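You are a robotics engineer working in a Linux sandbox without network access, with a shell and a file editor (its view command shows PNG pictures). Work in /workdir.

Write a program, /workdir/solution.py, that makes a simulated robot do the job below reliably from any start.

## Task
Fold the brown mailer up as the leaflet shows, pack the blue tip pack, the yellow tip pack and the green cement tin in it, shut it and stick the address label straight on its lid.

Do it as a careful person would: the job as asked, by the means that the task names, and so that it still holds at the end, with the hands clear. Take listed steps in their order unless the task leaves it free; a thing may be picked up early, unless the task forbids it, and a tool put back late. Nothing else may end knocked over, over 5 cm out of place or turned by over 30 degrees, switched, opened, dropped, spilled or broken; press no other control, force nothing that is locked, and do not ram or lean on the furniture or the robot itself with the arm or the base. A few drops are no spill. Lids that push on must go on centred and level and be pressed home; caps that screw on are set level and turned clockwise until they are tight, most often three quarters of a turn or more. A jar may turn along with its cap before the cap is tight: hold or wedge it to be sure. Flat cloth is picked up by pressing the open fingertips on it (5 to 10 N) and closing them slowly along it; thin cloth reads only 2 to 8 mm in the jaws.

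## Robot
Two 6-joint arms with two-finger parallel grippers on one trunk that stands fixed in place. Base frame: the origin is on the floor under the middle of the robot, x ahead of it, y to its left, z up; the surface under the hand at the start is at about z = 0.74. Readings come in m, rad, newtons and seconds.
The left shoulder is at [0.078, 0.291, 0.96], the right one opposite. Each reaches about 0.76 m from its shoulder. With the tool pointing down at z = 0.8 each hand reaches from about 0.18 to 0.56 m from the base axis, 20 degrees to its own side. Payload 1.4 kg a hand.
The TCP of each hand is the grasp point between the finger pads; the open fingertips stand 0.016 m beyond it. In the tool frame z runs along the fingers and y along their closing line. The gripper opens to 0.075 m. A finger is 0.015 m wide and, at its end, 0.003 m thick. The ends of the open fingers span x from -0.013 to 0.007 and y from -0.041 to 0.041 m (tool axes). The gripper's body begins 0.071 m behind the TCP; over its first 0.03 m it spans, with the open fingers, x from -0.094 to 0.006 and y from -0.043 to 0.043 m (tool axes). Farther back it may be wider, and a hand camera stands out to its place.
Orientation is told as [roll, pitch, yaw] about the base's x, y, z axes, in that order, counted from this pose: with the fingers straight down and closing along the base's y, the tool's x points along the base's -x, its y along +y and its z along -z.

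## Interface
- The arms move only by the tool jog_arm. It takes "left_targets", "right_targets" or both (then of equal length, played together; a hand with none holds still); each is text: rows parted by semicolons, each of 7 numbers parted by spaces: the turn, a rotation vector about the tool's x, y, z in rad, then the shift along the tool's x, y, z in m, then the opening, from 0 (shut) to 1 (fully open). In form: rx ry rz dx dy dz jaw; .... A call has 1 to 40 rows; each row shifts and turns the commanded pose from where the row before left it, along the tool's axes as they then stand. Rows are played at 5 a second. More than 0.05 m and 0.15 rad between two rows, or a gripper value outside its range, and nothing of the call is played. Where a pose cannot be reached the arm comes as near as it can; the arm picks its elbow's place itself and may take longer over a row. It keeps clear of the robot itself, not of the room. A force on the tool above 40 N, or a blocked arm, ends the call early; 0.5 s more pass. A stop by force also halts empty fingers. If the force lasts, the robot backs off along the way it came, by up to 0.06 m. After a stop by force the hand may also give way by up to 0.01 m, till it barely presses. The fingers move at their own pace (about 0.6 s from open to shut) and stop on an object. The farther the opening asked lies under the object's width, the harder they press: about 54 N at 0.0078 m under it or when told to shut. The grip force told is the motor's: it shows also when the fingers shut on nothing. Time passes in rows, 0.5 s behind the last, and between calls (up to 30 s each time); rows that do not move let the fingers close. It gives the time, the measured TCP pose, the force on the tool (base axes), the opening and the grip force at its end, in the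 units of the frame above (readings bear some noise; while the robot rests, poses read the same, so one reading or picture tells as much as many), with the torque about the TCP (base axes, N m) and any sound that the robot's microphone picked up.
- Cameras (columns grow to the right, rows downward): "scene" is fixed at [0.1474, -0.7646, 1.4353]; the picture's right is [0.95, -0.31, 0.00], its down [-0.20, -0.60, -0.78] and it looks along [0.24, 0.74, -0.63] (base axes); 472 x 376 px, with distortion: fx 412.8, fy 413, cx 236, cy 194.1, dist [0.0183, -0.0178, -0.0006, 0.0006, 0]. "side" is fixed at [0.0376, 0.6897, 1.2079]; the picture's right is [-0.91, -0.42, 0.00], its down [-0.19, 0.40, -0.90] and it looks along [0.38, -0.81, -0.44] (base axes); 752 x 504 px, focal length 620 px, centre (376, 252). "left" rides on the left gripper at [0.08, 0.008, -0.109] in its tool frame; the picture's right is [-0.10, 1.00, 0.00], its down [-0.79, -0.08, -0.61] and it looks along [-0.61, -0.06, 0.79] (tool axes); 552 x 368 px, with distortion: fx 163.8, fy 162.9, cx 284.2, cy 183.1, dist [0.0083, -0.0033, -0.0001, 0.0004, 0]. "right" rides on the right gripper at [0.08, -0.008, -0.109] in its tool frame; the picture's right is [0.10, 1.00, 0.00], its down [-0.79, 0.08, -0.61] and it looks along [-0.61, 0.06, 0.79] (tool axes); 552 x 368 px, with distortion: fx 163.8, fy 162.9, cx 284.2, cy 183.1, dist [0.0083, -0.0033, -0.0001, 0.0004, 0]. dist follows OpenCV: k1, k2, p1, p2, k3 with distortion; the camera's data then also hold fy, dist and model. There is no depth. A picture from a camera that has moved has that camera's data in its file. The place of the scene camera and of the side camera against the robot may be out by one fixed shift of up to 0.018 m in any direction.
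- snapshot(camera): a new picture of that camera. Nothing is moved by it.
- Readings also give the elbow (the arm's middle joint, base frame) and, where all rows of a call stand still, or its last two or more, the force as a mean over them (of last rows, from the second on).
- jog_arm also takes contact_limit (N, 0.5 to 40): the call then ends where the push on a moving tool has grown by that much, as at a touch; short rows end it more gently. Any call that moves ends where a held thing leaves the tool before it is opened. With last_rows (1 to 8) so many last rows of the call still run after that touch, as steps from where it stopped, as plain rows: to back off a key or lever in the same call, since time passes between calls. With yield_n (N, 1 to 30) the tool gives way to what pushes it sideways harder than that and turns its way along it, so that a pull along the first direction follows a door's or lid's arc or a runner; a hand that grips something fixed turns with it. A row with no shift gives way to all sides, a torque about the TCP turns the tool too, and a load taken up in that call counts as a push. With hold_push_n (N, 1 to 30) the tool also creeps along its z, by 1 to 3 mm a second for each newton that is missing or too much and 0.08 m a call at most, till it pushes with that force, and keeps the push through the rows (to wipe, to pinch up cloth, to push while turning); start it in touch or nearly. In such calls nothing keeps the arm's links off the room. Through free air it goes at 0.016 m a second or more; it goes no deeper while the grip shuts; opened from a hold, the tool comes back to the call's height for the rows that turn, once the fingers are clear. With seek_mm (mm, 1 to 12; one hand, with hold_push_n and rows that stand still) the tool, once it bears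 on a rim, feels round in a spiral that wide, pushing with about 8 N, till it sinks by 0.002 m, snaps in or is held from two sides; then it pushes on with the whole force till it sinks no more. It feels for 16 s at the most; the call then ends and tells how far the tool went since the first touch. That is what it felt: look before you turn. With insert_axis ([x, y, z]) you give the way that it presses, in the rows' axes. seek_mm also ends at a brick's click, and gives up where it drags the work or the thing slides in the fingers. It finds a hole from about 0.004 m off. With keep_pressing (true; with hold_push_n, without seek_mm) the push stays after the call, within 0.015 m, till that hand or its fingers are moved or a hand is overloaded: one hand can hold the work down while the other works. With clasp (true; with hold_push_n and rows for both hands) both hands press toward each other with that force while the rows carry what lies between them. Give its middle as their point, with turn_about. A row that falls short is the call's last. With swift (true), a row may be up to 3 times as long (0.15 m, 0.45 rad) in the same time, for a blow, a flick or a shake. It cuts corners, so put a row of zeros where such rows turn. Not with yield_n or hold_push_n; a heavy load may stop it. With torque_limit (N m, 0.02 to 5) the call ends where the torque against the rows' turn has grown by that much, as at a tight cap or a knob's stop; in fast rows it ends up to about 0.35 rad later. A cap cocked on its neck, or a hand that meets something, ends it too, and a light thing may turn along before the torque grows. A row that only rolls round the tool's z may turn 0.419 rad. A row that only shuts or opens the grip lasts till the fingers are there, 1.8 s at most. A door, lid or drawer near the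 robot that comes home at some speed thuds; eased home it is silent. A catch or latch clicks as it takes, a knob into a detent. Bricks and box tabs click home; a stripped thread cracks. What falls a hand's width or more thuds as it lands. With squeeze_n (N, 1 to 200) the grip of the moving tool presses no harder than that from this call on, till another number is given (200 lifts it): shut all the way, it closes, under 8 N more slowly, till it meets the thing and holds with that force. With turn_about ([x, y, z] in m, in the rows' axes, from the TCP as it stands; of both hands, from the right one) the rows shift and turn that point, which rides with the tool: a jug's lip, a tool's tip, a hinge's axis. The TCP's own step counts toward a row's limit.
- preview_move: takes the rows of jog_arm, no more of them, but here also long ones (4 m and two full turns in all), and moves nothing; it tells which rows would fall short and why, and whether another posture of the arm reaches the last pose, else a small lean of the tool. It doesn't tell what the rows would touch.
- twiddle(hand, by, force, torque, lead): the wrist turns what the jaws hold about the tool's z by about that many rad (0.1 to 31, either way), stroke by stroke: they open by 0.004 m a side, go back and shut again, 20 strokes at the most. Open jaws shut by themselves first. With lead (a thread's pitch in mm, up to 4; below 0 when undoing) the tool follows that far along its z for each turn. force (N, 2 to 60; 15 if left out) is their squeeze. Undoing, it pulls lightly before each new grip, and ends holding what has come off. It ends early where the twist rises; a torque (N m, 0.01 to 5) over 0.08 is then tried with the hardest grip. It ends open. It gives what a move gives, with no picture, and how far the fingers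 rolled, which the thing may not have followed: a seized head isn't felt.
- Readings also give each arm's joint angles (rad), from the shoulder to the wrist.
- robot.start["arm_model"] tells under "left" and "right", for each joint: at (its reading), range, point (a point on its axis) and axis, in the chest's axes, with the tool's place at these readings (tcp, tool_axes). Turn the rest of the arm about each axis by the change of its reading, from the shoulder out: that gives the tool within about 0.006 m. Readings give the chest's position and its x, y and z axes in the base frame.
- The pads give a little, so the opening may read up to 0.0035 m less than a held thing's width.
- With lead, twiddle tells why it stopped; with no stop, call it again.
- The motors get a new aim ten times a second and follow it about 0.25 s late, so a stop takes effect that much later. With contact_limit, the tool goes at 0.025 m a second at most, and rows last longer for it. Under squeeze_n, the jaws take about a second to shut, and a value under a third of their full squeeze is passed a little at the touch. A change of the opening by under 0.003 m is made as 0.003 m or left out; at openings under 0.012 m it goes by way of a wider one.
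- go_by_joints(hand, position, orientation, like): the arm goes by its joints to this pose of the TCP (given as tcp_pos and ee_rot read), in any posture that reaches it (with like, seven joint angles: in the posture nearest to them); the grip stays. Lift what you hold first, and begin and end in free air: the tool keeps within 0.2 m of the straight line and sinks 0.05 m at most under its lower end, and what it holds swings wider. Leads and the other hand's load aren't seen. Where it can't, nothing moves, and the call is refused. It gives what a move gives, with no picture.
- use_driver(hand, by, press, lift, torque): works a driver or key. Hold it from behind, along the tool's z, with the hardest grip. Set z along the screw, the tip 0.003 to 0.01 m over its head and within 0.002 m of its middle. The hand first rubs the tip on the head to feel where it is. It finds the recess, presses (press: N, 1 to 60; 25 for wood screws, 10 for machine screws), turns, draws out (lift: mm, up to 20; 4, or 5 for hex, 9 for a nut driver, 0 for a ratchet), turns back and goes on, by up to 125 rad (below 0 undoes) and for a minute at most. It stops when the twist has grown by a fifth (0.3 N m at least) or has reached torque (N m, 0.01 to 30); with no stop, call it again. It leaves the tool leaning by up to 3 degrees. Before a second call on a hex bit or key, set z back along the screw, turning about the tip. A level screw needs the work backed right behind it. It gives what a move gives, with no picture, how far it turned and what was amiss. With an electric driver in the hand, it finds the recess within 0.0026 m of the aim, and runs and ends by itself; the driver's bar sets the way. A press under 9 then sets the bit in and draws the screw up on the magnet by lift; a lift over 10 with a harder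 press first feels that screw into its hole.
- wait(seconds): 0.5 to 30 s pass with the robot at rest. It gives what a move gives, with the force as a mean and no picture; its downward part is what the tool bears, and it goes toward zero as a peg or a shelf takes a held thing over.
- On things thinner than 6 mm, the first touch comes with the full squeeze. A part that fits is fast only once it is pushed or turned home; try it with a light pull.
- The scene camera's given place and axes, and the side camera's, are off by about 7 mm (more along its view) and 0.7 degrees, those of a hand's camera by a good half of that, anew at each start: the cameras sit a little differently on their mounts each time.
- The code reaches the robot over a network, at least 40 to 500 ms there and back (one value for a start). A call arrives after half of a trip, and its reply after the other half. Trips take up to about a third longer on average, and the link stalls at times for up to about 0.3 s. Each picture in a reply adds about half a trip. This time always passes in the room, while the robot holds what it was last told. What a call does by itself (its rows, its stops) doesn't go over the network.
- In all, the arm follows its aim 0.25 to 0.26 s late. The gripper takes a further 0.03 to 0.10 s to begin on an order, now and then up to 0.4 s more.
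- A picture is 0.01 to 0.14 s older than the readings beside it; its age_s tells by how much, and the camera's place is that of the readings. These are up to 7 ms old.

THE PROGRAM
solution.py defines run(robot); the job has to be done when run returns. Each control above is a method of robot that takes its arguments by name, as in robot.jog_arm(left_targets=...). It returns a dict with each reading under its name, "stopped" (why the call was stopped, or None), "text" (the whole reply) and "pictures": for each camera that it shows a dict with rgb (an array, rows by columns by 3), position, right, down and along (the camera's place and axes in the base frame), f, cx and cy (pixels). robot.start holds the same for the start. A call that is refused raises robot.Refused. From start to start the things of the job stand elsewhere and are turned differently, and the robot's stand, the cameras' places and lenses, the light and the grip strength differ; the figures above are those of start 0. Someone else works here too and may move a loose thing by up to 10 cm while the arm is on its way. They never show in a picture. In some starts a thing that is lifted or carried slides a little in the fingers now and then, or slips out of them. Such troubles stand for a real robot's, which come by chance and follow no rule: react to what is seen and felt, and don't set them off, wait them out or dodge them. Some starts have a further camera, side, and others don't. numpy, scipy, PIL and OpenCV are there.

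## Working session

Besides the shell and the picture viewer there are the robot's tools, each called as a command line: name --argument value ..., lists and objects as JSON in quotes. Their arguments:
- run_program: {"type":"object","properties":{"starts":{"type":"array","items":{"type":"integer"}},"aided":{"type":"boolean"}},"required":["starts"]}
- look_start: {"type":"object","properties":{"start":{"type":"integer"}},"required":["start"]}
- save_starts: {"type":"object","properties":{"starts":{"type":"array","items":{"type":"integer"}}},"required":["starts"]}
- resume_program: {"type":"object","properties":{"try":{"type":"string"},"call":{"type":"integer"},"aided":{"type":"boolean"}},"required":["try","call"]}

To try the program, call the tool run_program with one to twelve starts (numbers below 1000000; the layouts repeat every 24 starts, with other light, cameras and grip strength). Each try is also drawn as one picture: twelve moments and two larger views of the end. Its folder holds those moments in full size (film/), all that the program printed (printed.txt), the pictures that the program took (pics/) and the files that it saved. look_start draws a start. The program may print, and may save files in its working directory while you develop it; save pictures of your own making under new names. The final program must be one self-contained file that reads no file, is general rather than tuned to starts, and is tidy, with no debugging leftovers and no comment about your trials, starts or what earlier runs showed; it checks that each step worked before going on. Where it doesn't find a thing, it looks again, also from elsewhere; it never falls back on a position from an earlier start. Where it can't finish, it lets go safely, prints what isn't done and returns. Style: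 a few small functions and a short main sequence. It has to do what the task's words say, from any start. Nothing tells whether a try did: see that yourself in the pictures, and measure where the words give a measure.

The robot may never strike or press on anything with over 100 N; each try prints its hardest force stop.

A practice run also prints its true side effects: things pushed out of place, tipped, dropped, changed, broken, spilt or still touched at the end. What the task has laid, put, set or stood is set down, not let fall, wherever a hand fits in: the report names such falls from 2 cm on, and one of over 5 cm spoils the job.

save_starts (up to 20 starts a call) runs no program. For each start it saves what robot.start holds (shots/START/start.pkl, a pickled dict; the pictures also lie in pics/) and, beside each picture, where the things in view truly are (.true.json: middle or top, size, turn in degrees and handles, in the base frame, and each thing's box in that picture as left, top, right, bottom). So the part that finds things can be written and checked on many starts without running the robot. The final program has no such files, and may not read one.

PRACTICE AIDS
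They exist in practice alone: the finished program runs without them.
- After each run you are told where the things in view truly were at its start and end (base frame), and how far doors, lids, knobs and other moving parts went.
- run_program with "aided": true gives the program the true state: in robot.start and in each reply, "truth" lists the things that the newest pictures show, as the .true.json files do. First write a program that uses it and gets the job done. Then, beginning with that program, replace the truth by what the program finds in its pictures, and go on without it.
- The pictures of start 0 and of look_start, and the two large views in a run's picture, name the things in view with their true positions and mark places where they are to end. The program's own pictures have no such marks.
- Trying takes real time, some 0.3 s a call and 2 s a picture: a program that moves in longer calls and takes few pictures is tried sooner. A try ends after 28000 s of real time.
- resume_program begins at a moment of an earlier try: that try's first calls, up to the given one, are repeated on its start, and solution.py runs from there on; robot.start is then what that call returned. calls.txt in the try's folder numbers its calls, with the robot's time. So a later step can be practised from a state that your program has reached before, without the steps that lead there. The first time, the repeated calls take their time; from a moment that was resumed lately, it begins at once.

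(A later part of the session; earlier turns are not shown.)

```bash
cd /workdir && ls -la src tools && wc -l src/*.py tools/*.py && cat mk.sh
```

```text
src:
total 156
drwxr-xr-x  2 agent agent  4096 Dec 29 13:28 .
drwxr-xr-x 12 agent agent  4096 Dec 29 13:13 ..
-rw-r--r--  1 agent agent  1124 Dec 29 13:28 a_math.py
-rw-r--r--  1 agent agent  7531 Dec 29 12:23 b_arm.py
-rw-r--r--  1 agent agent  5028 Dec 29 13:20 c_box.py
-rw-r--r--  1 agent agent 13627 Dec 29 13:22 d_see.py
-rw-r--r--  1 agent agent 13311 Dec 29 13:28 e_move.py
-rw-r--r--  1 agent agent 11108 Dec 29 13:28 e_watch.py
-rw-r--r--  1 agent agent  8638 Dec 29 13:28 f_hand.py
-rw-r--r--  1 agent agent  4529 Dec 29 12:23 g_pack.py
-rw-r--r--  1 agent agent  4303 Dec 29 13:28 g_place.py
-rw-r--r--  1 agent agent 17064 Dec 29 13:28 h_fold.py
-rw-r--r--  1 agent agent  6060 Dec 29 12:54 h_shut.py
-rw-r--r--  1 agent agent  4059 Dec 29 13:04 i_label.py
-rw-r--r--  1 agent agent  4406 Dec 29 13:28 i_pack.py
-rw-r--r--  1 agent agent  5941 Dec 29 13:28 j_shut.py
-rw-r--r--  1 agent agent  3834 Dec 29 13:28 k_label.py
-rw-r--r--  1 agent agent  1347 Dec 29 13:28 z_main.py

tools:
total 180
drwxr-xr-x  2 agent agent 4096 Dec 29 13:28 .
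drwxr-xr-x 12 agent agent 4096 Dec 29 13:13 ..
-rw-r--r--  1 agent agent 1314 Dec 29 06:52 avg.py
-rw-r--r--  1 agent agent 2405 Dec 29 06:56 ba.py
-rw-r--r--  1 agent agent 1019 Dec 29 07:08 body.py
-rw-r--r--  1 agent agent  807 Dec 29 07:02 cal11.py
-rw-r--r--  1 agent agent  386 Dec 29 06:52 cam.py
-rw-r--r--  1 agent agent 1504 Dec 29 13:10 col.py
-rw-r--r--  1 agent agent  816 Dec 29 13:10 crops.py
-rw-r--r--  1 agent agent 5585 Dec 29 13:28 dev.py
-rw-r--r--  1 agent agent 1943 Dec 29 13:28 dry.py
-rw-r--r--  1 agent agent 2590 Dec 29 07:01 errm.py
-rw-r--r--  1 agent agent 1314 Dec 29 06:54 errm2.py
-rw-r--r--  1 agent agent  294 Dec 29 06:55 errm3.py
-rw-r--r--  1 agent agent 1879 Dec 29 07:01 errm4.py
-rw-r--r--  1 agent agent 1584 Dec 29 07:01 errm5.py
-rw-r--r--  1 agent agent 5062 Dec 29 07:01 fit1.py
-rw-r--r--  1 agent agent 1027 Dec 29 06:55 g1.py
-rw-r--r--  1 agent agent 2545 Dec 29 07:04 g2.py
-rw-r--r--  1 agent agent 1603 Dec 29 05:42 kin.py
-rw-r--r--  1 agent agent 1639 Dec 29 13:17 lay2.py
-rw-r--r--  1 agent agent 1676 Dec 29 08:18 layouts.py
-rw-r--r--  1 agent agent 3363 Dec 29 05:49 lib0.py
-rw-r--r--  1 agent agent 3852 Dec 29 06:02 lib1.py
-rw-r--r--  1 agent agent 6375 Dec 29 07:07 lib2.py
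-rw-r--r--  1 agent agent 7828 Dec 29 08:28 lib3.py
-rw-r--r--  1 agent agent 4653 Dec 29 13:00 lib4.py
-rw-r--r--  1 agent agent 1400 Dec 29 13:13 load.py
-rw-r--r--  1 agent agent  672 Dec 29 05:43 mont.py
-rw-r--r--  1 agent agent 1147 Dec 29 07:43 pr.py
-rw-r--r--  1 agent agent 2051 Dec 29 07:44 pr2.py
-rw-r--r--  1 agent agent 1175 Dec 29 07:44 pr3.py
-rw-r--r--  1 agent agent 1268 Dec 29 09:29 pr4.py
-rw-r--r--  1 agent agent  489 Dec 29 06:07 rect.py
-rw-r--r--  1 agent agent 1143 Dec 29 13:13 t1.py
-rw-r--r--  1 agent agent  553 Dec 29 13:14 t2.py
-rw-r--r--  1 agent agent 2841 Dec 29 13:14 t3.py
-rw-r--r--  1 agent agent  713 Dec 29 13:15 t4.py
-rw-r--r--  1 agent agent 1015 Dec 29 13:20 t5.py
-rw-r--r--  1 agent agent  835 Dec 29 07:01 trk.py
    50 src/a_math.py
   138 src/b_arm.py
   102 src/c_box.py
   236 src/d_see.py
   246 src/e_move.py
   191 src/e_watch.py
   169 src/f_hand.py
    79 src/g_pack.py
    82 src/g_place.py
   294 src/h_fold.py
    96 src/h_shut.py
    68 src/i_label.py
    83 src/i_pack.py
   103 src/j_shut.py
    73 src/k_label.py
    40 src/z_main.py
    18 tools/avg.py
    38 tools/ba.py
    14 tools/body.py
    13 tools/cal11.py
     6 tools/cam.py
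    25 tools/col.py
    12 tools/crops.py
    91 tools/dev.py
    38 tools/dry.py
    37 tools/errm.py
    19 tools/errm2.py
     7 tools/errm3.py
    29 tools/errm4.py
    23 tools/errm5.py
    84 tools/fit1.py
    15 tools/g1.py
    38 tools/g2.py
    34 tools/kin.py
    22 tools/lay2.py
    26 tools/layouts.py
    66 tools/lib0.py
    74 tools/lib1.py
   107 tools/lib2.py
   115 tools/lib3.py
    84 tools/lib4.py
    18 tools/load.py
    13 tools/mont.py
    20 tools/pr.py
    31 tools/pr2.py
    14 tools/pr3.py
    22 tools/pr4.py
     8 tools/rect.py
    12 tools/t1.py
     7 tools/t2.py
    43 tools/t3.py
     9 tools/t4.py
    13 tools/t5.py
    12 tools/trk.py
  3307 total
#!/bin/bash
# mk.sh 'develop args'  -> dev solution.py
cd /workdir; cat src/[a-z]_*.py tools/dev.py > solution.py; echo "run=develop($1)" >> solution.py; python3 -m py_compile solution.py
```

```bash
cd /workdir && rm src/g_pack.py src/h_shut.py src/i_label.py && cat src/a_math.py src/b_arm.py src/c_box.py src/e_move.py
```

```text
from collections import namedtuple
from contextlib import suppress
from copy import deepcopy
from functools import partial
from itertools import product, starmap

import cv2
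import numpy as np
from scipy.linalg import block_diag
from scipy.spatial.transform import Rotation

U, V, Z = np.eye(3)
HANDS = ('left', 'right')
rad, deg, norm = np.radians, np.degrees, np.linalg.norm


def unit(v):
    v = np.asarray(v, float)
    return v / np.maximum(np.linalg.norm(v, axis=-1, keepdims=True), 1e-12)


def dot(a, b):
    return (a * b).sum(-1)


def apply(R, v):
    return np.einsum('...ij,...j->...i', R, v)


def exp(v):
    return Rotation.from_rotvec(v).as_matrix()


def log(R):
    return Rotation.from_matrix(R).as_rotvec()


def turn(axis, degrees):
    return exp(unit(axis) * rad(degrees))


def steps(start, end, size):
    return np.linspace(start, end, int(abs(end - start) / size) + 2)


def axes(z, x):
    """Tool axes with the fingers along z and the camera side as near to x as can be."""
    z = unit(z)
    x = unit(x - z * dot(z, np.asarray(x))[..., None])
    return np.stack([x, np.cross(z, x), z], -1)


# ---------------------------------------------------------------- the arms

JOINTS = [0, 1, 3, 4, 5, 6]
GAIN = np.array([80, 80, 80, 10, 10, 10.])
LAG = np.array([.148, .148, .148, .162, .162, .162])
FRICTION = np.array([2.5, 4.5, 4, 3, 2.5, 4]) * 1e-3
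SAG = rad([.05, .05, .02, .29, .6, 0])
SHOULDER, UPPER, FORE, CRANK, DROP = .02, .264, .2523, .2404, .074
WRIST = np.array([-.044, 0, -.1663])
TIP = np.array([0, 0, .016])
OPEN = .075


def balls_along(a, b, r, n):
    return [(*p, r) for p in np.linspace(a, b, n)]


def hand_balls():
    """Spheres that fill the shut hand, in tool axes, and the way each one goes as the jaws open."""
    finger = [(-.003, .0015, .013, .003), (.003, .0015, .013, .003), (.002, .002, .005, .004), (-.008, .002, .005, .004)]
    finger += balls_along((.001, .003, -.005), (-.018, .003, -.005), .005, 3)
    finger += balls_along((-.001, .005, -.018), (-.029, .005, -.018), .007, 3)
    finger += balls_along((-.005, .009, -.036), (-.048, .009, -.038), .011, 4)
    finger += balls_along((-.009, .015, -.058), (-.08, .015, -.058), .015, 4)
    body = [b for y in (-.03, 0, .03) for b in balls_along((-.012, y, -.078), (-.076, y, -.078), .018, 3)]
    body += balls_along((-.044, 0, -.105), (-.044, 0, -.166), .031, 3)
    body += balls_along((0, 0, -.125), (.055, 0, -.125), .01, 4) + [(.085, 0, -.117, .02)]
    balls = np.vstack([finger, np.array(finger) * [1, -1, 1, 1], body])
    return balls, np.repeat([.5, -.5, 0], [len(finger), len(finger), len(body)])


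HAND, SPREAD = hand_balls()
LINKS = [.032, .032, .032, .028, .028, .05, .068, .066, .056, .049, .046, .042, .045, .045, .045, .045]


class Arm:
    """Closed-form kinematics. error holds six joint offsets, then the mount's shift and turn."""

    def __init__(self, model, chest, error):
        self.side = np.sign(model['point'][0][1])
        self.foot = np.array([*model['point'][0][:2], model['point'][1][2]]) + chest
        self.low, self.high = np.array(model['range'])[JOINTS].T
        self.error, self.load = error, np.zeros((0, 4))

    def chain(self, q):
        """TCP, tool axes, joint points and joint axes of the nominal arm."""
        q = np.moveaxis(np.asarray(q), -1, 0)[..., None]
        out = U * np.cos(q[0]) - V * self.side * np.sin(q[0])
        across = np.cross(Z, out)
        way = lambda angle: out * np.sin(angle) + Z * np.cos(angle)
        pitch = q[1] + q[2] + q[3]
        shoulder = self.foot + SHOULDER * out
        elbow = shoulder + UPPER * way(q[1])
        knuckle = elbow + FORE * way(q[1] + q[2] - CRANK)
        wrist = knuckle + DROP * way(pitch)
        swing = way(pitch - np.pi / 2)
        z = way(pitch) * np.sin(q[4]) - across * self.side * np.cos(q[4])
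        x = -swing * np.cos(q[5]) + np.cross(z, swing) * self.side * np.sin(q[5])
        R = np.stack([x, np.cross(z, x), z], -1)
        points = np.stack([self.foot + 0 * out, shoulder, elbow, knuckle, wrist, wrist], -2)
        spins = np.stack([0 * out - Z * self.side, across, across, across, swing * self.side, -z * self.side], -2)
        return wrist - R @ WRIST, R, points, spins

    def joints(self, tcp, R):
        """Nominal joint angles for a pose; out of reach, the elbow's angle is below its range."""
        wrist = tcp + R @ WRIST - self.foot
        out = unit(wrist * [1, 1, 0])
        z = R[..., 2]
        pitch = np.arctan2(-dot(z, out), -z[..., 2]) + np.pi
        r = dot(wrist, out) - SHOULDER - DROP * np.sin(pitch)
        h = wrist[..., 2] - DROP * np.cos(pitch)
        c = (r * r + h * h - UPPER ** 2 - FORE ** 2) / (2 * UPPER * FORE)
        bend = np.arccos(np.clip(c, -1, 1))
        q1 = np.arctan2(r, h) - np.arctan2(FORE * np.sin(bend), UPPER + FORE * np.cos(bend))
        swing = -out * np.cos(pitch)[..., None] + Z * np.sin(pitch)[..., None]
        return np.stack([-self.side * np.arctan2(out[..., 1], out[..., 0]), q1,
                         bend + CRANK - 10 * np.maximum(c - 1, 0), pitch - q1 - bend - CRANK,
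                         np.arccos(np.clip(-self.side * dot(z, np.cross(Z, out)), -1, 1)),
                         np.arctan2(self.side * dot(R[..., 0], np.cross(z, swing)), -dot(R[..., 0], swing))], -1)

    def slack(self, q):
        """How far the joints are from their ends and from a stretched elbow."""
        return np.minimum(np.minimum(q - self.low, self.high - q).min(-1), q[..., 2] - CRANK - .15)

    def effort(self, q, force, point=TIP):
        """Joint torques that put a force on the work at a point of the tool."""
        tcp, R, points, spins = self.chain(q)
        return dot(np.cross(spins, (tcp + apply(R, point))[..., None, :] - points), np.asarray(force)[..., None, :])

    def sag(self, q, effort=0):
        """How far the links stand from their readings, by offsets and under load."""
        tcp, R, points, spins = self.chain(q)
        middles = np.stack([points[..., 1:3, :].mean(-2), points[..., 2:4, :].mean(-2), points[..., 4, :],
                            tcp + R @ [-.03, 0, -.09]], -2)
        borne = np.array([[12, 10, 8, 8], [12, 10, 8, 8], [0, 10, 8, 8], [0, 0, 8, 8], [0, 0, 0, 8], [0, 0, 0, 8]])
        load = dot(np.cross(borne @ middles - borne.sum(1)[:, None] * points, -Z), spins) - effort
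        return self.error[:6] + SAG * load + np.tanh(load / .1) * [0, 0, 0, .0024, 0, 0]

    def true(self, q, effort=0):
        """The chain as it truly stands at these readings."""
        tcp, R, points, spins = self.chain(q + self.sag(q, effort))
        B = exp(self.error[9:12])
        place = lambda p: (p - self.foot) @ B.T + self.foot + self.error[6:9]
        return place(tcp), B @ R, place(points), spins @ B.T

    def readings(self, tcp, R, force=np.zeros(3), point=TIP):
        """Readings at which the tool truly has this pose, and the torques for the force."""
        B = exp(self.error[9:12])
        q = self.joints((tcp - self.foot - self.error[6:9]) @ B + self.foot, B.T @ R)
        effort = self.effort(q, force, point)
        return q - self.sag(q, effort), effort

    def balls(self, q, jaw):
        """Spheres that fill hand and arm: centres and radii."""
        tcp, R, points, spins = self.true(q)
        hand = HAND[:, :3] + SPREAD[:, None] * V * np.asarray(jaw)[..., None, None]
        shoulder, elbow, knuckle, wrist = (points[..., k, :] for k in (1, 2, 3, 4))
        swing, down = spins[..., 4, :] * self.side, unit(wrist - knuckle)
        crook = elbow + np.cross(unit(knuckle - elbow), .045 * spins[..., 2, :]) - .018 * self.side * spins[..., 2, :]
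        arm = [wrist - .072 * swing, wrist - .035 * swing, wrist + .035 * swing, wrist + .07 * swing + .022 * down,
               wrist + .07 * swing - .015 * down, knuckle + .015 * down]
        arm += [crook + (knuckle - crook) * k for k in np.linspace(.12, .84, 6)]
        arm += [shoulder + (elbow - shoulder) * k for k in np.linspace(.25, 1, 4)]
        hand, load = (tcp[..., None, :] + p @ np.swapaxes(R, -1, -2) for p in (hand, self.load[:, :3]))
        return np.concatenate([hand, np.stack(arm, -2), load], -2), np.r_[HAND[:, 3], LINKS, self.load[:, 3]]


def bearable(effort):
    """The share of these joint torques that can be asked for before an arm counts as blocked."""
    return 1 / np.maximum(abs(effort / GAIN / LAG).max(-1), 1)


def gap_between(a, b):
    """Least distance between two sets of spheres."""
    d = dot(a[0], a[0])[..., :, None] + dot(b[0], b[0])[..., None, :] - 2 * a[0] @ np.swapaxes(b[0], -1, -2)
    return (np.sqrt(np.maximum(d, 0)) - a[1][:, None] - b[1]).min((-1, -2))
# ---------------------------------------------------------------- the mailer

TABLE, CARD = .74, .003
ITEMS = BLUE, YELLOW, TIN = 'blue tip pack', 'yellow tip pack', 'green cement tin'
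LABEL = 'address label'
SIZES = {BLUE: (.085, .05, .018), YELLOW: (.085, .05, .018), TIN: (.056, .056, .017), LABEL: (.076, .114, 0)}
FEEDER = .12, .118, .075
SIDES = {'left': -1, 'right': 1}


def mirrored(half):
    return half + [(-u, v) for u, v in half[::-1]]


def blank():
    """Every panel of the flat blank: parent, a point of its crease, the way it points, and its outline."""
    ear = [(.095, .062), (.1478, .062), (.1478, .1118), (.1238, .1254), (.095, .1284)]
    wing = [(.087, .1305), (.095, .1305), (.1211, .145), (.137, .1598), (.1515, .1786), (.1515, .2104), (.087, .2333)]
    panels = {
        'base': (None, (0, .0563), -V, mirrored([(.0982, -.0563), (.0982, .0563)])),
        'front': ('base', (0, -.0563), -V, mirrored([(.095, -.1297), (.095, -.0563)])),
        'back': (None, (0, .0563), V, mirrored([(.095, .0563), (.095, .1298)])),
        'lid': ('back', (0, .1298), V, mirrored([(.087, .1298), (.087, .2388)])),
        'tuck': ('lid', (0, .2388), V, mirrored([(.083, .2388), (.0828, .2885), (.0784, .2978), (.0684, .3065)]))}
    for side, s in SIDES.items():
        for name, parent, hinge, outline in [
                ('front ear', 'front', (.095, -.095), [(u, -v) for u, v in ear[::-1]]),
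                ('back ear', 'back', (.095, .095), ear), ('wing', 'lid', (.087, .185), wing),
                ('outer', 'base', (.0982, 0), [(.0982, -.0582), (.1712, -.0582), (.1712, .0582), (.0982, .0582)]),
                ('top', side + ' outer', (.1712, 0), [(.1712, -.056), (.178, -.0541), (.178, .0541), (.1712, .056)]),
                ('inner', side + ' top', (.178, 0), [(.178, -.0541), (.25, -.051), (.25, .051), (.178, .0541)])]:
            panels[f'{side} {name}'] = (parent, (s * hinge[0], hinge[1]), s * U, [(s * u, v) for u, v in outline[::s]])
    return {name: Panel(*spec) for name, spec in panels.items()}


class Panel:
    def __init__(self, parent, hinge, way, outline):
        self.parent, self.way, self.axis = parent, way, np.cross(way, Z)
        self.hinge = np.array([*hinge, CARD / 2])
        self.outline = np.c_[outline, np.full(len(outline), CARD / 2)]
        self.normals = unit(np.cross(np.roll(self.outline, -1, 0) - self.outline, Z))
        self.length = dot(self.outline - self.hinge, way).max()

    def beside(self, points):
        """How far points of the panel's plane lie outside its outline."""
        return (points @ self.normals.T - dot(self.outline, self.normals)).max(-1)

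    def reach(self):
        """From the crease straight on to the edge of the blank."""
        return self.length + sum(p.reach() for p in PANELS.values() if PANELS.get(p.parent) is self and p.way @ self.way > .9)


PANELS = blank()


def fold(angles):
    """Turn and shift that carry each panel from the flat blank to its place, for crease angles in degrees."""
    frames = {}
    for name, panel in PANELS.items():
        R, t = frames.get(panel.parent, (np.eye(3), np.zeros(3)))
        T = turn(panel.axis, angles.get(name, 0))
        frames[name] = R @ T, t + R @ (panel.hinge - T @ panel.hinge)
    return frames


def crease(name, angles, angle=None):
    """A point and the axis of a panel's crease, the way the panel points, and its inner face's normal."""
    panel = PANELS[name]
    R, t = fold(angles if angle is None else {**angles, name: angle})[name]
    return R @ panel.hinge + t, R @ panel.axis, R @ panel.way, R @ Z


class Block(namedtuple('Block', 'centre yaw size')):
    """An upright box, or a tin if it is as wide as it is long."""

    def gaps(self, points):
        """How far points are outside it."""
        local, half = abs((points - self.centre) @ turn(Z, self.yaw)), np.array(self.size) / 2
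        if half[0] == half[1]:
            local[..., 0], local[..., 1] = norm(local[..., :2], axis=-1), 0
        return norm(np.maximum(local - half, 0), axis=-1) + np.minimum((local - half).max(-1), 0)

    def corners(self):
        ring = [turn(Z, a) @ U for a in range(0, 360, 20)] if self.size[0] == self.size[1] else [U + V, V - U, -U - V, U - V]
        return np.array([p + z * Z for p in ring for z in (-1, 1)]) * self.size / 2 @ turn(Z, self.yaw).T + self.centre

    def moved(self, x, y, yaw):
        return self._replace(centre=np.array([x, y, self.centre[2]]), yaw=yaw)


def feeder_under(label):
    return Block(label.centre + turn(Z, label.yaw) @ V * .026 - Z * FEEDER[2] / 2, label.yaw, FEEDER)


def card_gaps(centres, radii, angles):
    """Distance of spheres, given in the mailer's frame, from each panel that stands off the table."""
    gaps = {}
    for name, (R, t) in fold(angles).items():
        panel, p = PANELS[name], (centres - t) @ R
        if (panel.outline @ R[2] + t[2]).max() > 3 * CARD:
            gaps[name] = np.hypot(np.maximum(panel.beside(p), 0), p[..., 2] - CARD / 2) - radii - CARD / 2
    return gaps


# ---------------------------------------------------------------- moving

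NONE = np.zeros(3)
DOWN = np.diag([-1., 1, -1])
HEEL, TOE, PALM = TIP + .006 * U, TIP - .006 * U, np.array([.006, 0, -.057])
OTHER = {'left': 'right', 'right': 'left'}
FINGERS = np.flatnonzero(HAND[:, 2] > -.045)
TIPS = np.flatnonzero(HAND[:, 2] > -.01)
Option = namedtuple('Option', 'index grade cost true told margins')


class Failed(Exception):
    """A step did not work out."""


class Aim:
    """Where a point of a hand is to be in the mailer's frame, and the force it is to exert there.
    With finger -1 or 1, the point rides on that finger."""

    def __init__(self, p, R, jaw=0., force=NONE, point=TIP, finger=0):
        self.p, self.R, self.jaw, self.force = np.array(p, float), R, jaw, np.array(force, float)
        self.point, self.finger = point, finger

    @property
    def spot(self):
        return self.point + V * self.finger * self.jaw / 2

    @property
    def tcp(self):
        return self.p - self.R @ self.spot

    def but(self, **changes):
        return Aim(**{**vars(self), **changes})

    def by(self, shift, **changes):
        return self.but(p=self.p + shift, **changes)

    def on(self, point, finger=0):
        """The same pose, told by another point of the hand."""
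        same = self.but(point=point, finger=finger)
        return same.by(self.tcp - same.tcp)

    def moved(self, R, t):
        return self.but(p=R @ self.p + t, R=R @ self.R, force=R @ self.force)

    def turned(self, point, axis, degrees):
        R = turn(axis, degrees)
        return self.moved(R, point - R @ point)

    def toward(self, end, step, push):
        """Aims on the straight way to another one, at most a step and a change of force apart."""
        start = self.on(end.point, end.finger)
        spin = log(start.R.T @ end.R)
        n = int(max(norm(end.p - start.p) / step, norm(spin) / .1, norm(end.force - start.force) / push,
                    abs(end.jaw - start.jaw) / .02) - 1e-6) + 1
        return [Aim(start.p + (end.p - start.p) * k, start.R @ exp(spin * k), start.jaw + (end.jaw - start.jaw) * k,
                    start.force + (end.force - start.force) * k, end.point, end.finger) for k in np.arange(1, n + 1) / n]


def graded(margins, ample):
    """A score for margins: the worst one counts most, and none counts beyond what is ample."""
    share = np.minimum(margins / ample, 1)
    return share.min(-1) + .1 * share.mean(-1)


class Mover:
    """Drives the soft arms. It needs arms, pose (the mailer's frame), angles and blocks."""
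    AMPLE = np.array([.2, .01, .01, .01, .02])

    def __init__(self, robot):
        self.robot, self.last, self.clicks = robot, robot.start, 0
        self.command, self.goal, self.wanted, self.jaws = {}, {}, {}, {}

    def joints(self, hand):
        return np.array(self.last[hand + '_joint angles'])[JOINTS]

    def resume(self):
        """Takes the commands up from where the hands are."""
        for hand in HANDS:
            R = Rotation.from_euler('xyz', self.last[hand + '_ee_rot']).as_matrix() @ DOWN
            self.command[hand] = np.array(self.last[hand + '_tcp_pos']), R
            self.wanted[hand] = self.joints(hand)
            jaw = self.goal[hand].jaw if hand in self.goal else OPEN
            self.goal[hand] = Aim(*self.arms[hand].true(self.joints(hand))[:2], jaw, point=NONE)

    def aim(self, hand):
        """The hand's last aim."""
        R, t = self.pose
        return self.goal[hand].moved(R.T, -R.T @ t)

    def felt(self, hand):
        """The last aim as it came true: where the hand has got to and what force it exerts."""
        arm, goal, q = self.arms[hand], self.goal[hand], self.joints(hand)
        give = arm.effort(np.tile(q, (3, 1)), np.eye(3), goal.spot).T / (GAIN * FRICTION)[:, None]
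        force = goal.force + np.linalg.lstsq(give, (self.wanted[hand] - q) / FRICTION, rcond=None)[0]
        tcp, R = arm.true(q, arm.effort(q, force, goal.spot))[:2]
        return goal.but(p=tcp + R @ goal.spot, R=R, force=force).moved(self.pose[0].T, -self.pose[0].T @ self.pose[1])

    def solve(self, hand, aims):
        """Readings and joint torques for aims."""
        R, t = self.pose
        tcp, axes_, force, spot = (np.array([getattr(a, k) for a in aims]) for k in ('tcp', 'R', 'force', 'spot'))
        q, effort = self.arms[hand].readings(tcp @ R.T + t, R @ axes_, force @ R.T, spot)
        return q, effort * bearable(effort)[:, None]

    def holding(self, hand):
        return self.goal[hand].force[2] < -12

    def width(self, hand):
        return self.last[hand + '_width']

    def move(self, step=.02, push=6, squeeze=None, brace=False, **ways):
        """Takes one hand or both along straight lines through their aims.
        With brace, the hand that holds the mailer down pushes back as hard as the other one pushes."""
        paths, plans = {}, {}
        for hand, way in ways.items():
            paths[hand] = aims = [self.aim(hand)]
            for end in way if isinstance(way, list) else [way]:
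                aims += aims[-1].toward(end, step, push)
            if brace and self.holding(OTHER[hand]):
                hold = self.aim(OTHER[hand])
                paths[OTHER[hand]] = [hold.but(force=[*-.8 * a.force[:2], hold.force[2]]) for a in aims]
        for hand, aims in paths.items():
            q, effort = self.solve(hand, aims)
            if self.arms[hand].slack(q[1:]).min() < -.04:
                raise Failed(f'the {hand} hand cannot reach')
            rub, commands = np.zeros(6), []
            for change, command in zip(np.diff(q, axis=0), (q + effort / GAIN)[1:]):
                rub = np.where(abs(change) > 5e-4 if hand in ways else False, np.sign(change) * FRICTION, rub)
                commands.append(command + rub)
            plans[hand] = commands, [a.jaw for a in aims[1:]], q[-1], aims[-1]
        self.play(plans, **{'squeeze_n': squeeze} if squeeze else {})

    def shove(self, hand, force):
        """Raises a hand's push for a moment beyond what its arm may keep up."""
        aim = self.aim(hand)
        R, t = self.pose
        q, lasting = (x[0] for x in self.solve(hand, [aim]))
        peak = self.arms[hand].effort(q, R @ unit(aim.force) * force, aim.spot)
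        commands = [q + effort / GAIN for effort in (peak, peak, lasting)]
        self.play({hand: (commands, [aim.jaw] * 3, q, aim)})

    def play(self, plans, **limits):
        """Sends joint commands as rows of the tool's poses."""
        rows = {}
        for hand, (commands, jaws, self.wanted[hand], end) in plans.items():
            arm, (p0, R0), rows[hand] = self.arms[hand], self.command[hand], []
            commands = np.clip(commands, np.maximum(arm.low + .005, [-9, -9, CRANK + .05, -9, -9, -9]), arm.high - .005)
            for p, R, jaw in zip(*arm.chain(commands)[:2], jaws):
                spin = log(R0.T @ R)
                n = int(max(norm(p - p0) / .048, norm(spin) / .145)) + 1
                rows[hand] += [[*spin / n, *(R0 @ exp(spin * k / n)).T @ (p - p0) / n, min(jaw / OPEN, 1)] for k in range(n)]
                p0, R0 = p, R
            self.command[hand], self.goal[hand] = (p0, R0), end.moved(*self.pose)
        count = max(map(len, rows.values()))
        for first in range(0, count, 40):
            padded = {hand: (r + [[0] * 6 + r[-1][6:]] * count)[first:min(first + 40, count)] for hand, r in rows.items()}
            self.last = self.robot.jog_arm(**{hand + '_targets': ';'.join(' '.join(f'{x:.6f}' for x in row) for row in r)
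                                              for hand, r in padded.items()}, **limits)
            self.clicks += self.last['text'].count('click')
            if self.last['stopped'] or 'out of reach' in self.last['text']:
                self.resume()
                raise Failed(f'a move was cut short: {self.last["stopped"] or "out of reach"}')

    def follow(self, hand, at, marks, limit=10):
        """Tracks the aims at(mark) of a fold, and learns on the way how hard the card resists."""
        ahead = lambda m: unit(at(m + .5).p - at(m - .5).p)
        along, across = 0, NONE
        for before, mark in zip(marks, marks[1:]):
            self.move(**{hand: [at(m).but(force=at(m).force + along * ahead(m) + across) for m in ((before + mark) / 2, mark)]},
                      brace=True)
            extra = self.felt(hand).force - at(mark).force
            self.trace('step', hand, mark)
            if norm(extra) > limit:
                raise Failed('the card is jammed')
            along = extra @ ahead(mark)
            across = .5 * (extra - along * ahead(mark))

    # ---- finding room for the hands

    def margins(self, hand, q, jaws, states, touch=()):
        """For readings [..., step, joint]: the margins to joint ends, table, stand, card and other things."""
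        R, t = self.pose
        centres, radii = self.arms[hand].balls(q, jaws)
        local, n = (centres - t) @ R, len(HAND)
        card = np.full(q.shape[:-1], 1.)
        for k, state in enumerate(states):
            step = k if len(states) > 1 else slice(None)
            for name, gaps in card_gaps(local[..., step, :, :], radii, {**self.angles, **state}).items():
                card[..., step] = np.minimum(card[..., step], np.delete(gaps, FINGERS if name in touch else [], -1).min(-1))
        things = np.min([(block.gaps(centres) - radii).min(-1) for name, block in self.blocks().items() if name not in touch], 0)
        return np.stack([self.arms[hand].slack(q), np.delete(centres[..., 2] - radii, TIPS, -1).min(-1) - TABLE,
                         (np.maximum(centres[..., :n, 0] - .17, centres[..., :n, 2] - .85) - radii[:n]).min(-1),
                         card, things], -1)

    def rank(self, hand, options, states, touch=(), keep=12):
        """The best of some options, each a cost and a list of aims: score, aims, true and commanded spheres."""
        arm, (costs, ways) = self.arms[hand], zip(*options)
        q, effort = (x.reshape(len(ways), -1, 6) for x in self.solve(hand, [a for way in ways for a in way]))
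        able = np.flatnonzero(np.minimum(arm.slack(q), arm.slack(q + effort / GAIN) + .1).min(1) > 0)
        if not len(able):
            raise Failed(f'the {hand} hand cannot reach')
        jaws = np.array([[a.jaw for a in way] for way in ways])
        steps = np.arange(max(len(states), q.shape[1])) % q.shape[1]
        margins = self.margins(hand, q[able][:, steps], jaws[able][:, steps], states, touch).min(1)
        grades, costs = graded(margins, self.AMPLE), np.array(costs)[able]
        return [Option(k, grades[i], costs[i], arm.balls(q[k], jaws[k]), arm.balls((q + effort / GAIN)[k], OPEN), margins[i])
                for i in np.argsort(costs - grades)[:keep] for k in [able[i]]]

    def pair(self, first, second):
        """The indices of the two ranked options, one for each hand, that go best together."""
        def score(a, b):
            gap = min(gap_between(a.true, b.true).min(), gap_between(a.told, b.told).min())
            return min(a.grade, b.grade, 1.1 * (gap - .015) / .025) + .1 * (a.grade + b.grade) - a.cost - b.cost
        a, b = max(product(first, second), key=lambda both: score(*both))
        self.trace('pair', a, b)
        return a.index, b.index

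    def travel(self, hand, aim):
        """Takes a hand through free air to an aim, by the joints and around what is in the way."""
        arm, other = self.arms[hand], OTHER[hand]
        start, end = self.wanted[hand], self.solve(hand, [aim.but(force=NONE)])[0][0]
        if arm.slack(end) < -.02:
            raise Failed(f'the {hand} hand cannot reach')
        blocked = [self.arms[other].balls(q, OPEN) for q in (self.joints(other), self.arms[other].joints(*self.command[other]))]
        random, share = np.random.default_rng(0), np.linspace(0, 1, 7)[:, None]
        for count, spread in (1, 0), (40, .3), (150, .6):
            vias = start + (end - start) * np.array([[.3], [.7]]) + spread * np.array([.6, .7, .7, 1, 1, 1]) * (
                random.normal(size=(count, 1, 6)) + .4 * random.normal(size=(count, 2, 6)))
            nodes = np.concatenate([np.tile(start, (count, 1, 1)), vias, np.tile(end, (count, 1, 1))], 1)
            q = (nodes[:, :-1, None] + np.diff(nodes, axis=1)[:, :, None] * share).reshape(count, -1, 6)
            balls = arm.balls(q, OPEN)
            gap = np.minimum(*(gap_between(balls, b) for b in blocked)) - .01
            low = (balls[0][..., 2] - balls[1]).min(-1) - TABLE
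            margins = np.dstack([self.margins(hand, q, aim.jaw, [{}]), gap, low])
            ample = np.array([.1, .03, .02, .03, .04, .03, .035])
            need = np.minimum(np.minimum(margins[0, 0], margins[0, -1]), ample * [0, 1, 1, 1, 1, 1, 1])
            lack = np.maximum((need - margins) / np.maximum(need, ample / 3), .1).max(1)
            best = (lack.max(1) + .03 * abs(np.diff(nodes, axis=1)).max(2).sum(1)).argmin()
            if lack[best].max() < .2:
                break
        self.trace('travel', hand, count, lack[best], margins[best].min(0))
        commands = [q for a, b in zip(nodes[best], nodes[best, 1:]) for q in np.linspace(a, b, int(abs(b - a).max() / .11) + 2)[1:]]
        self.play({hand: (commands, [aim.jaw] * len(commands), end, aim.but(force=NONE))})
```

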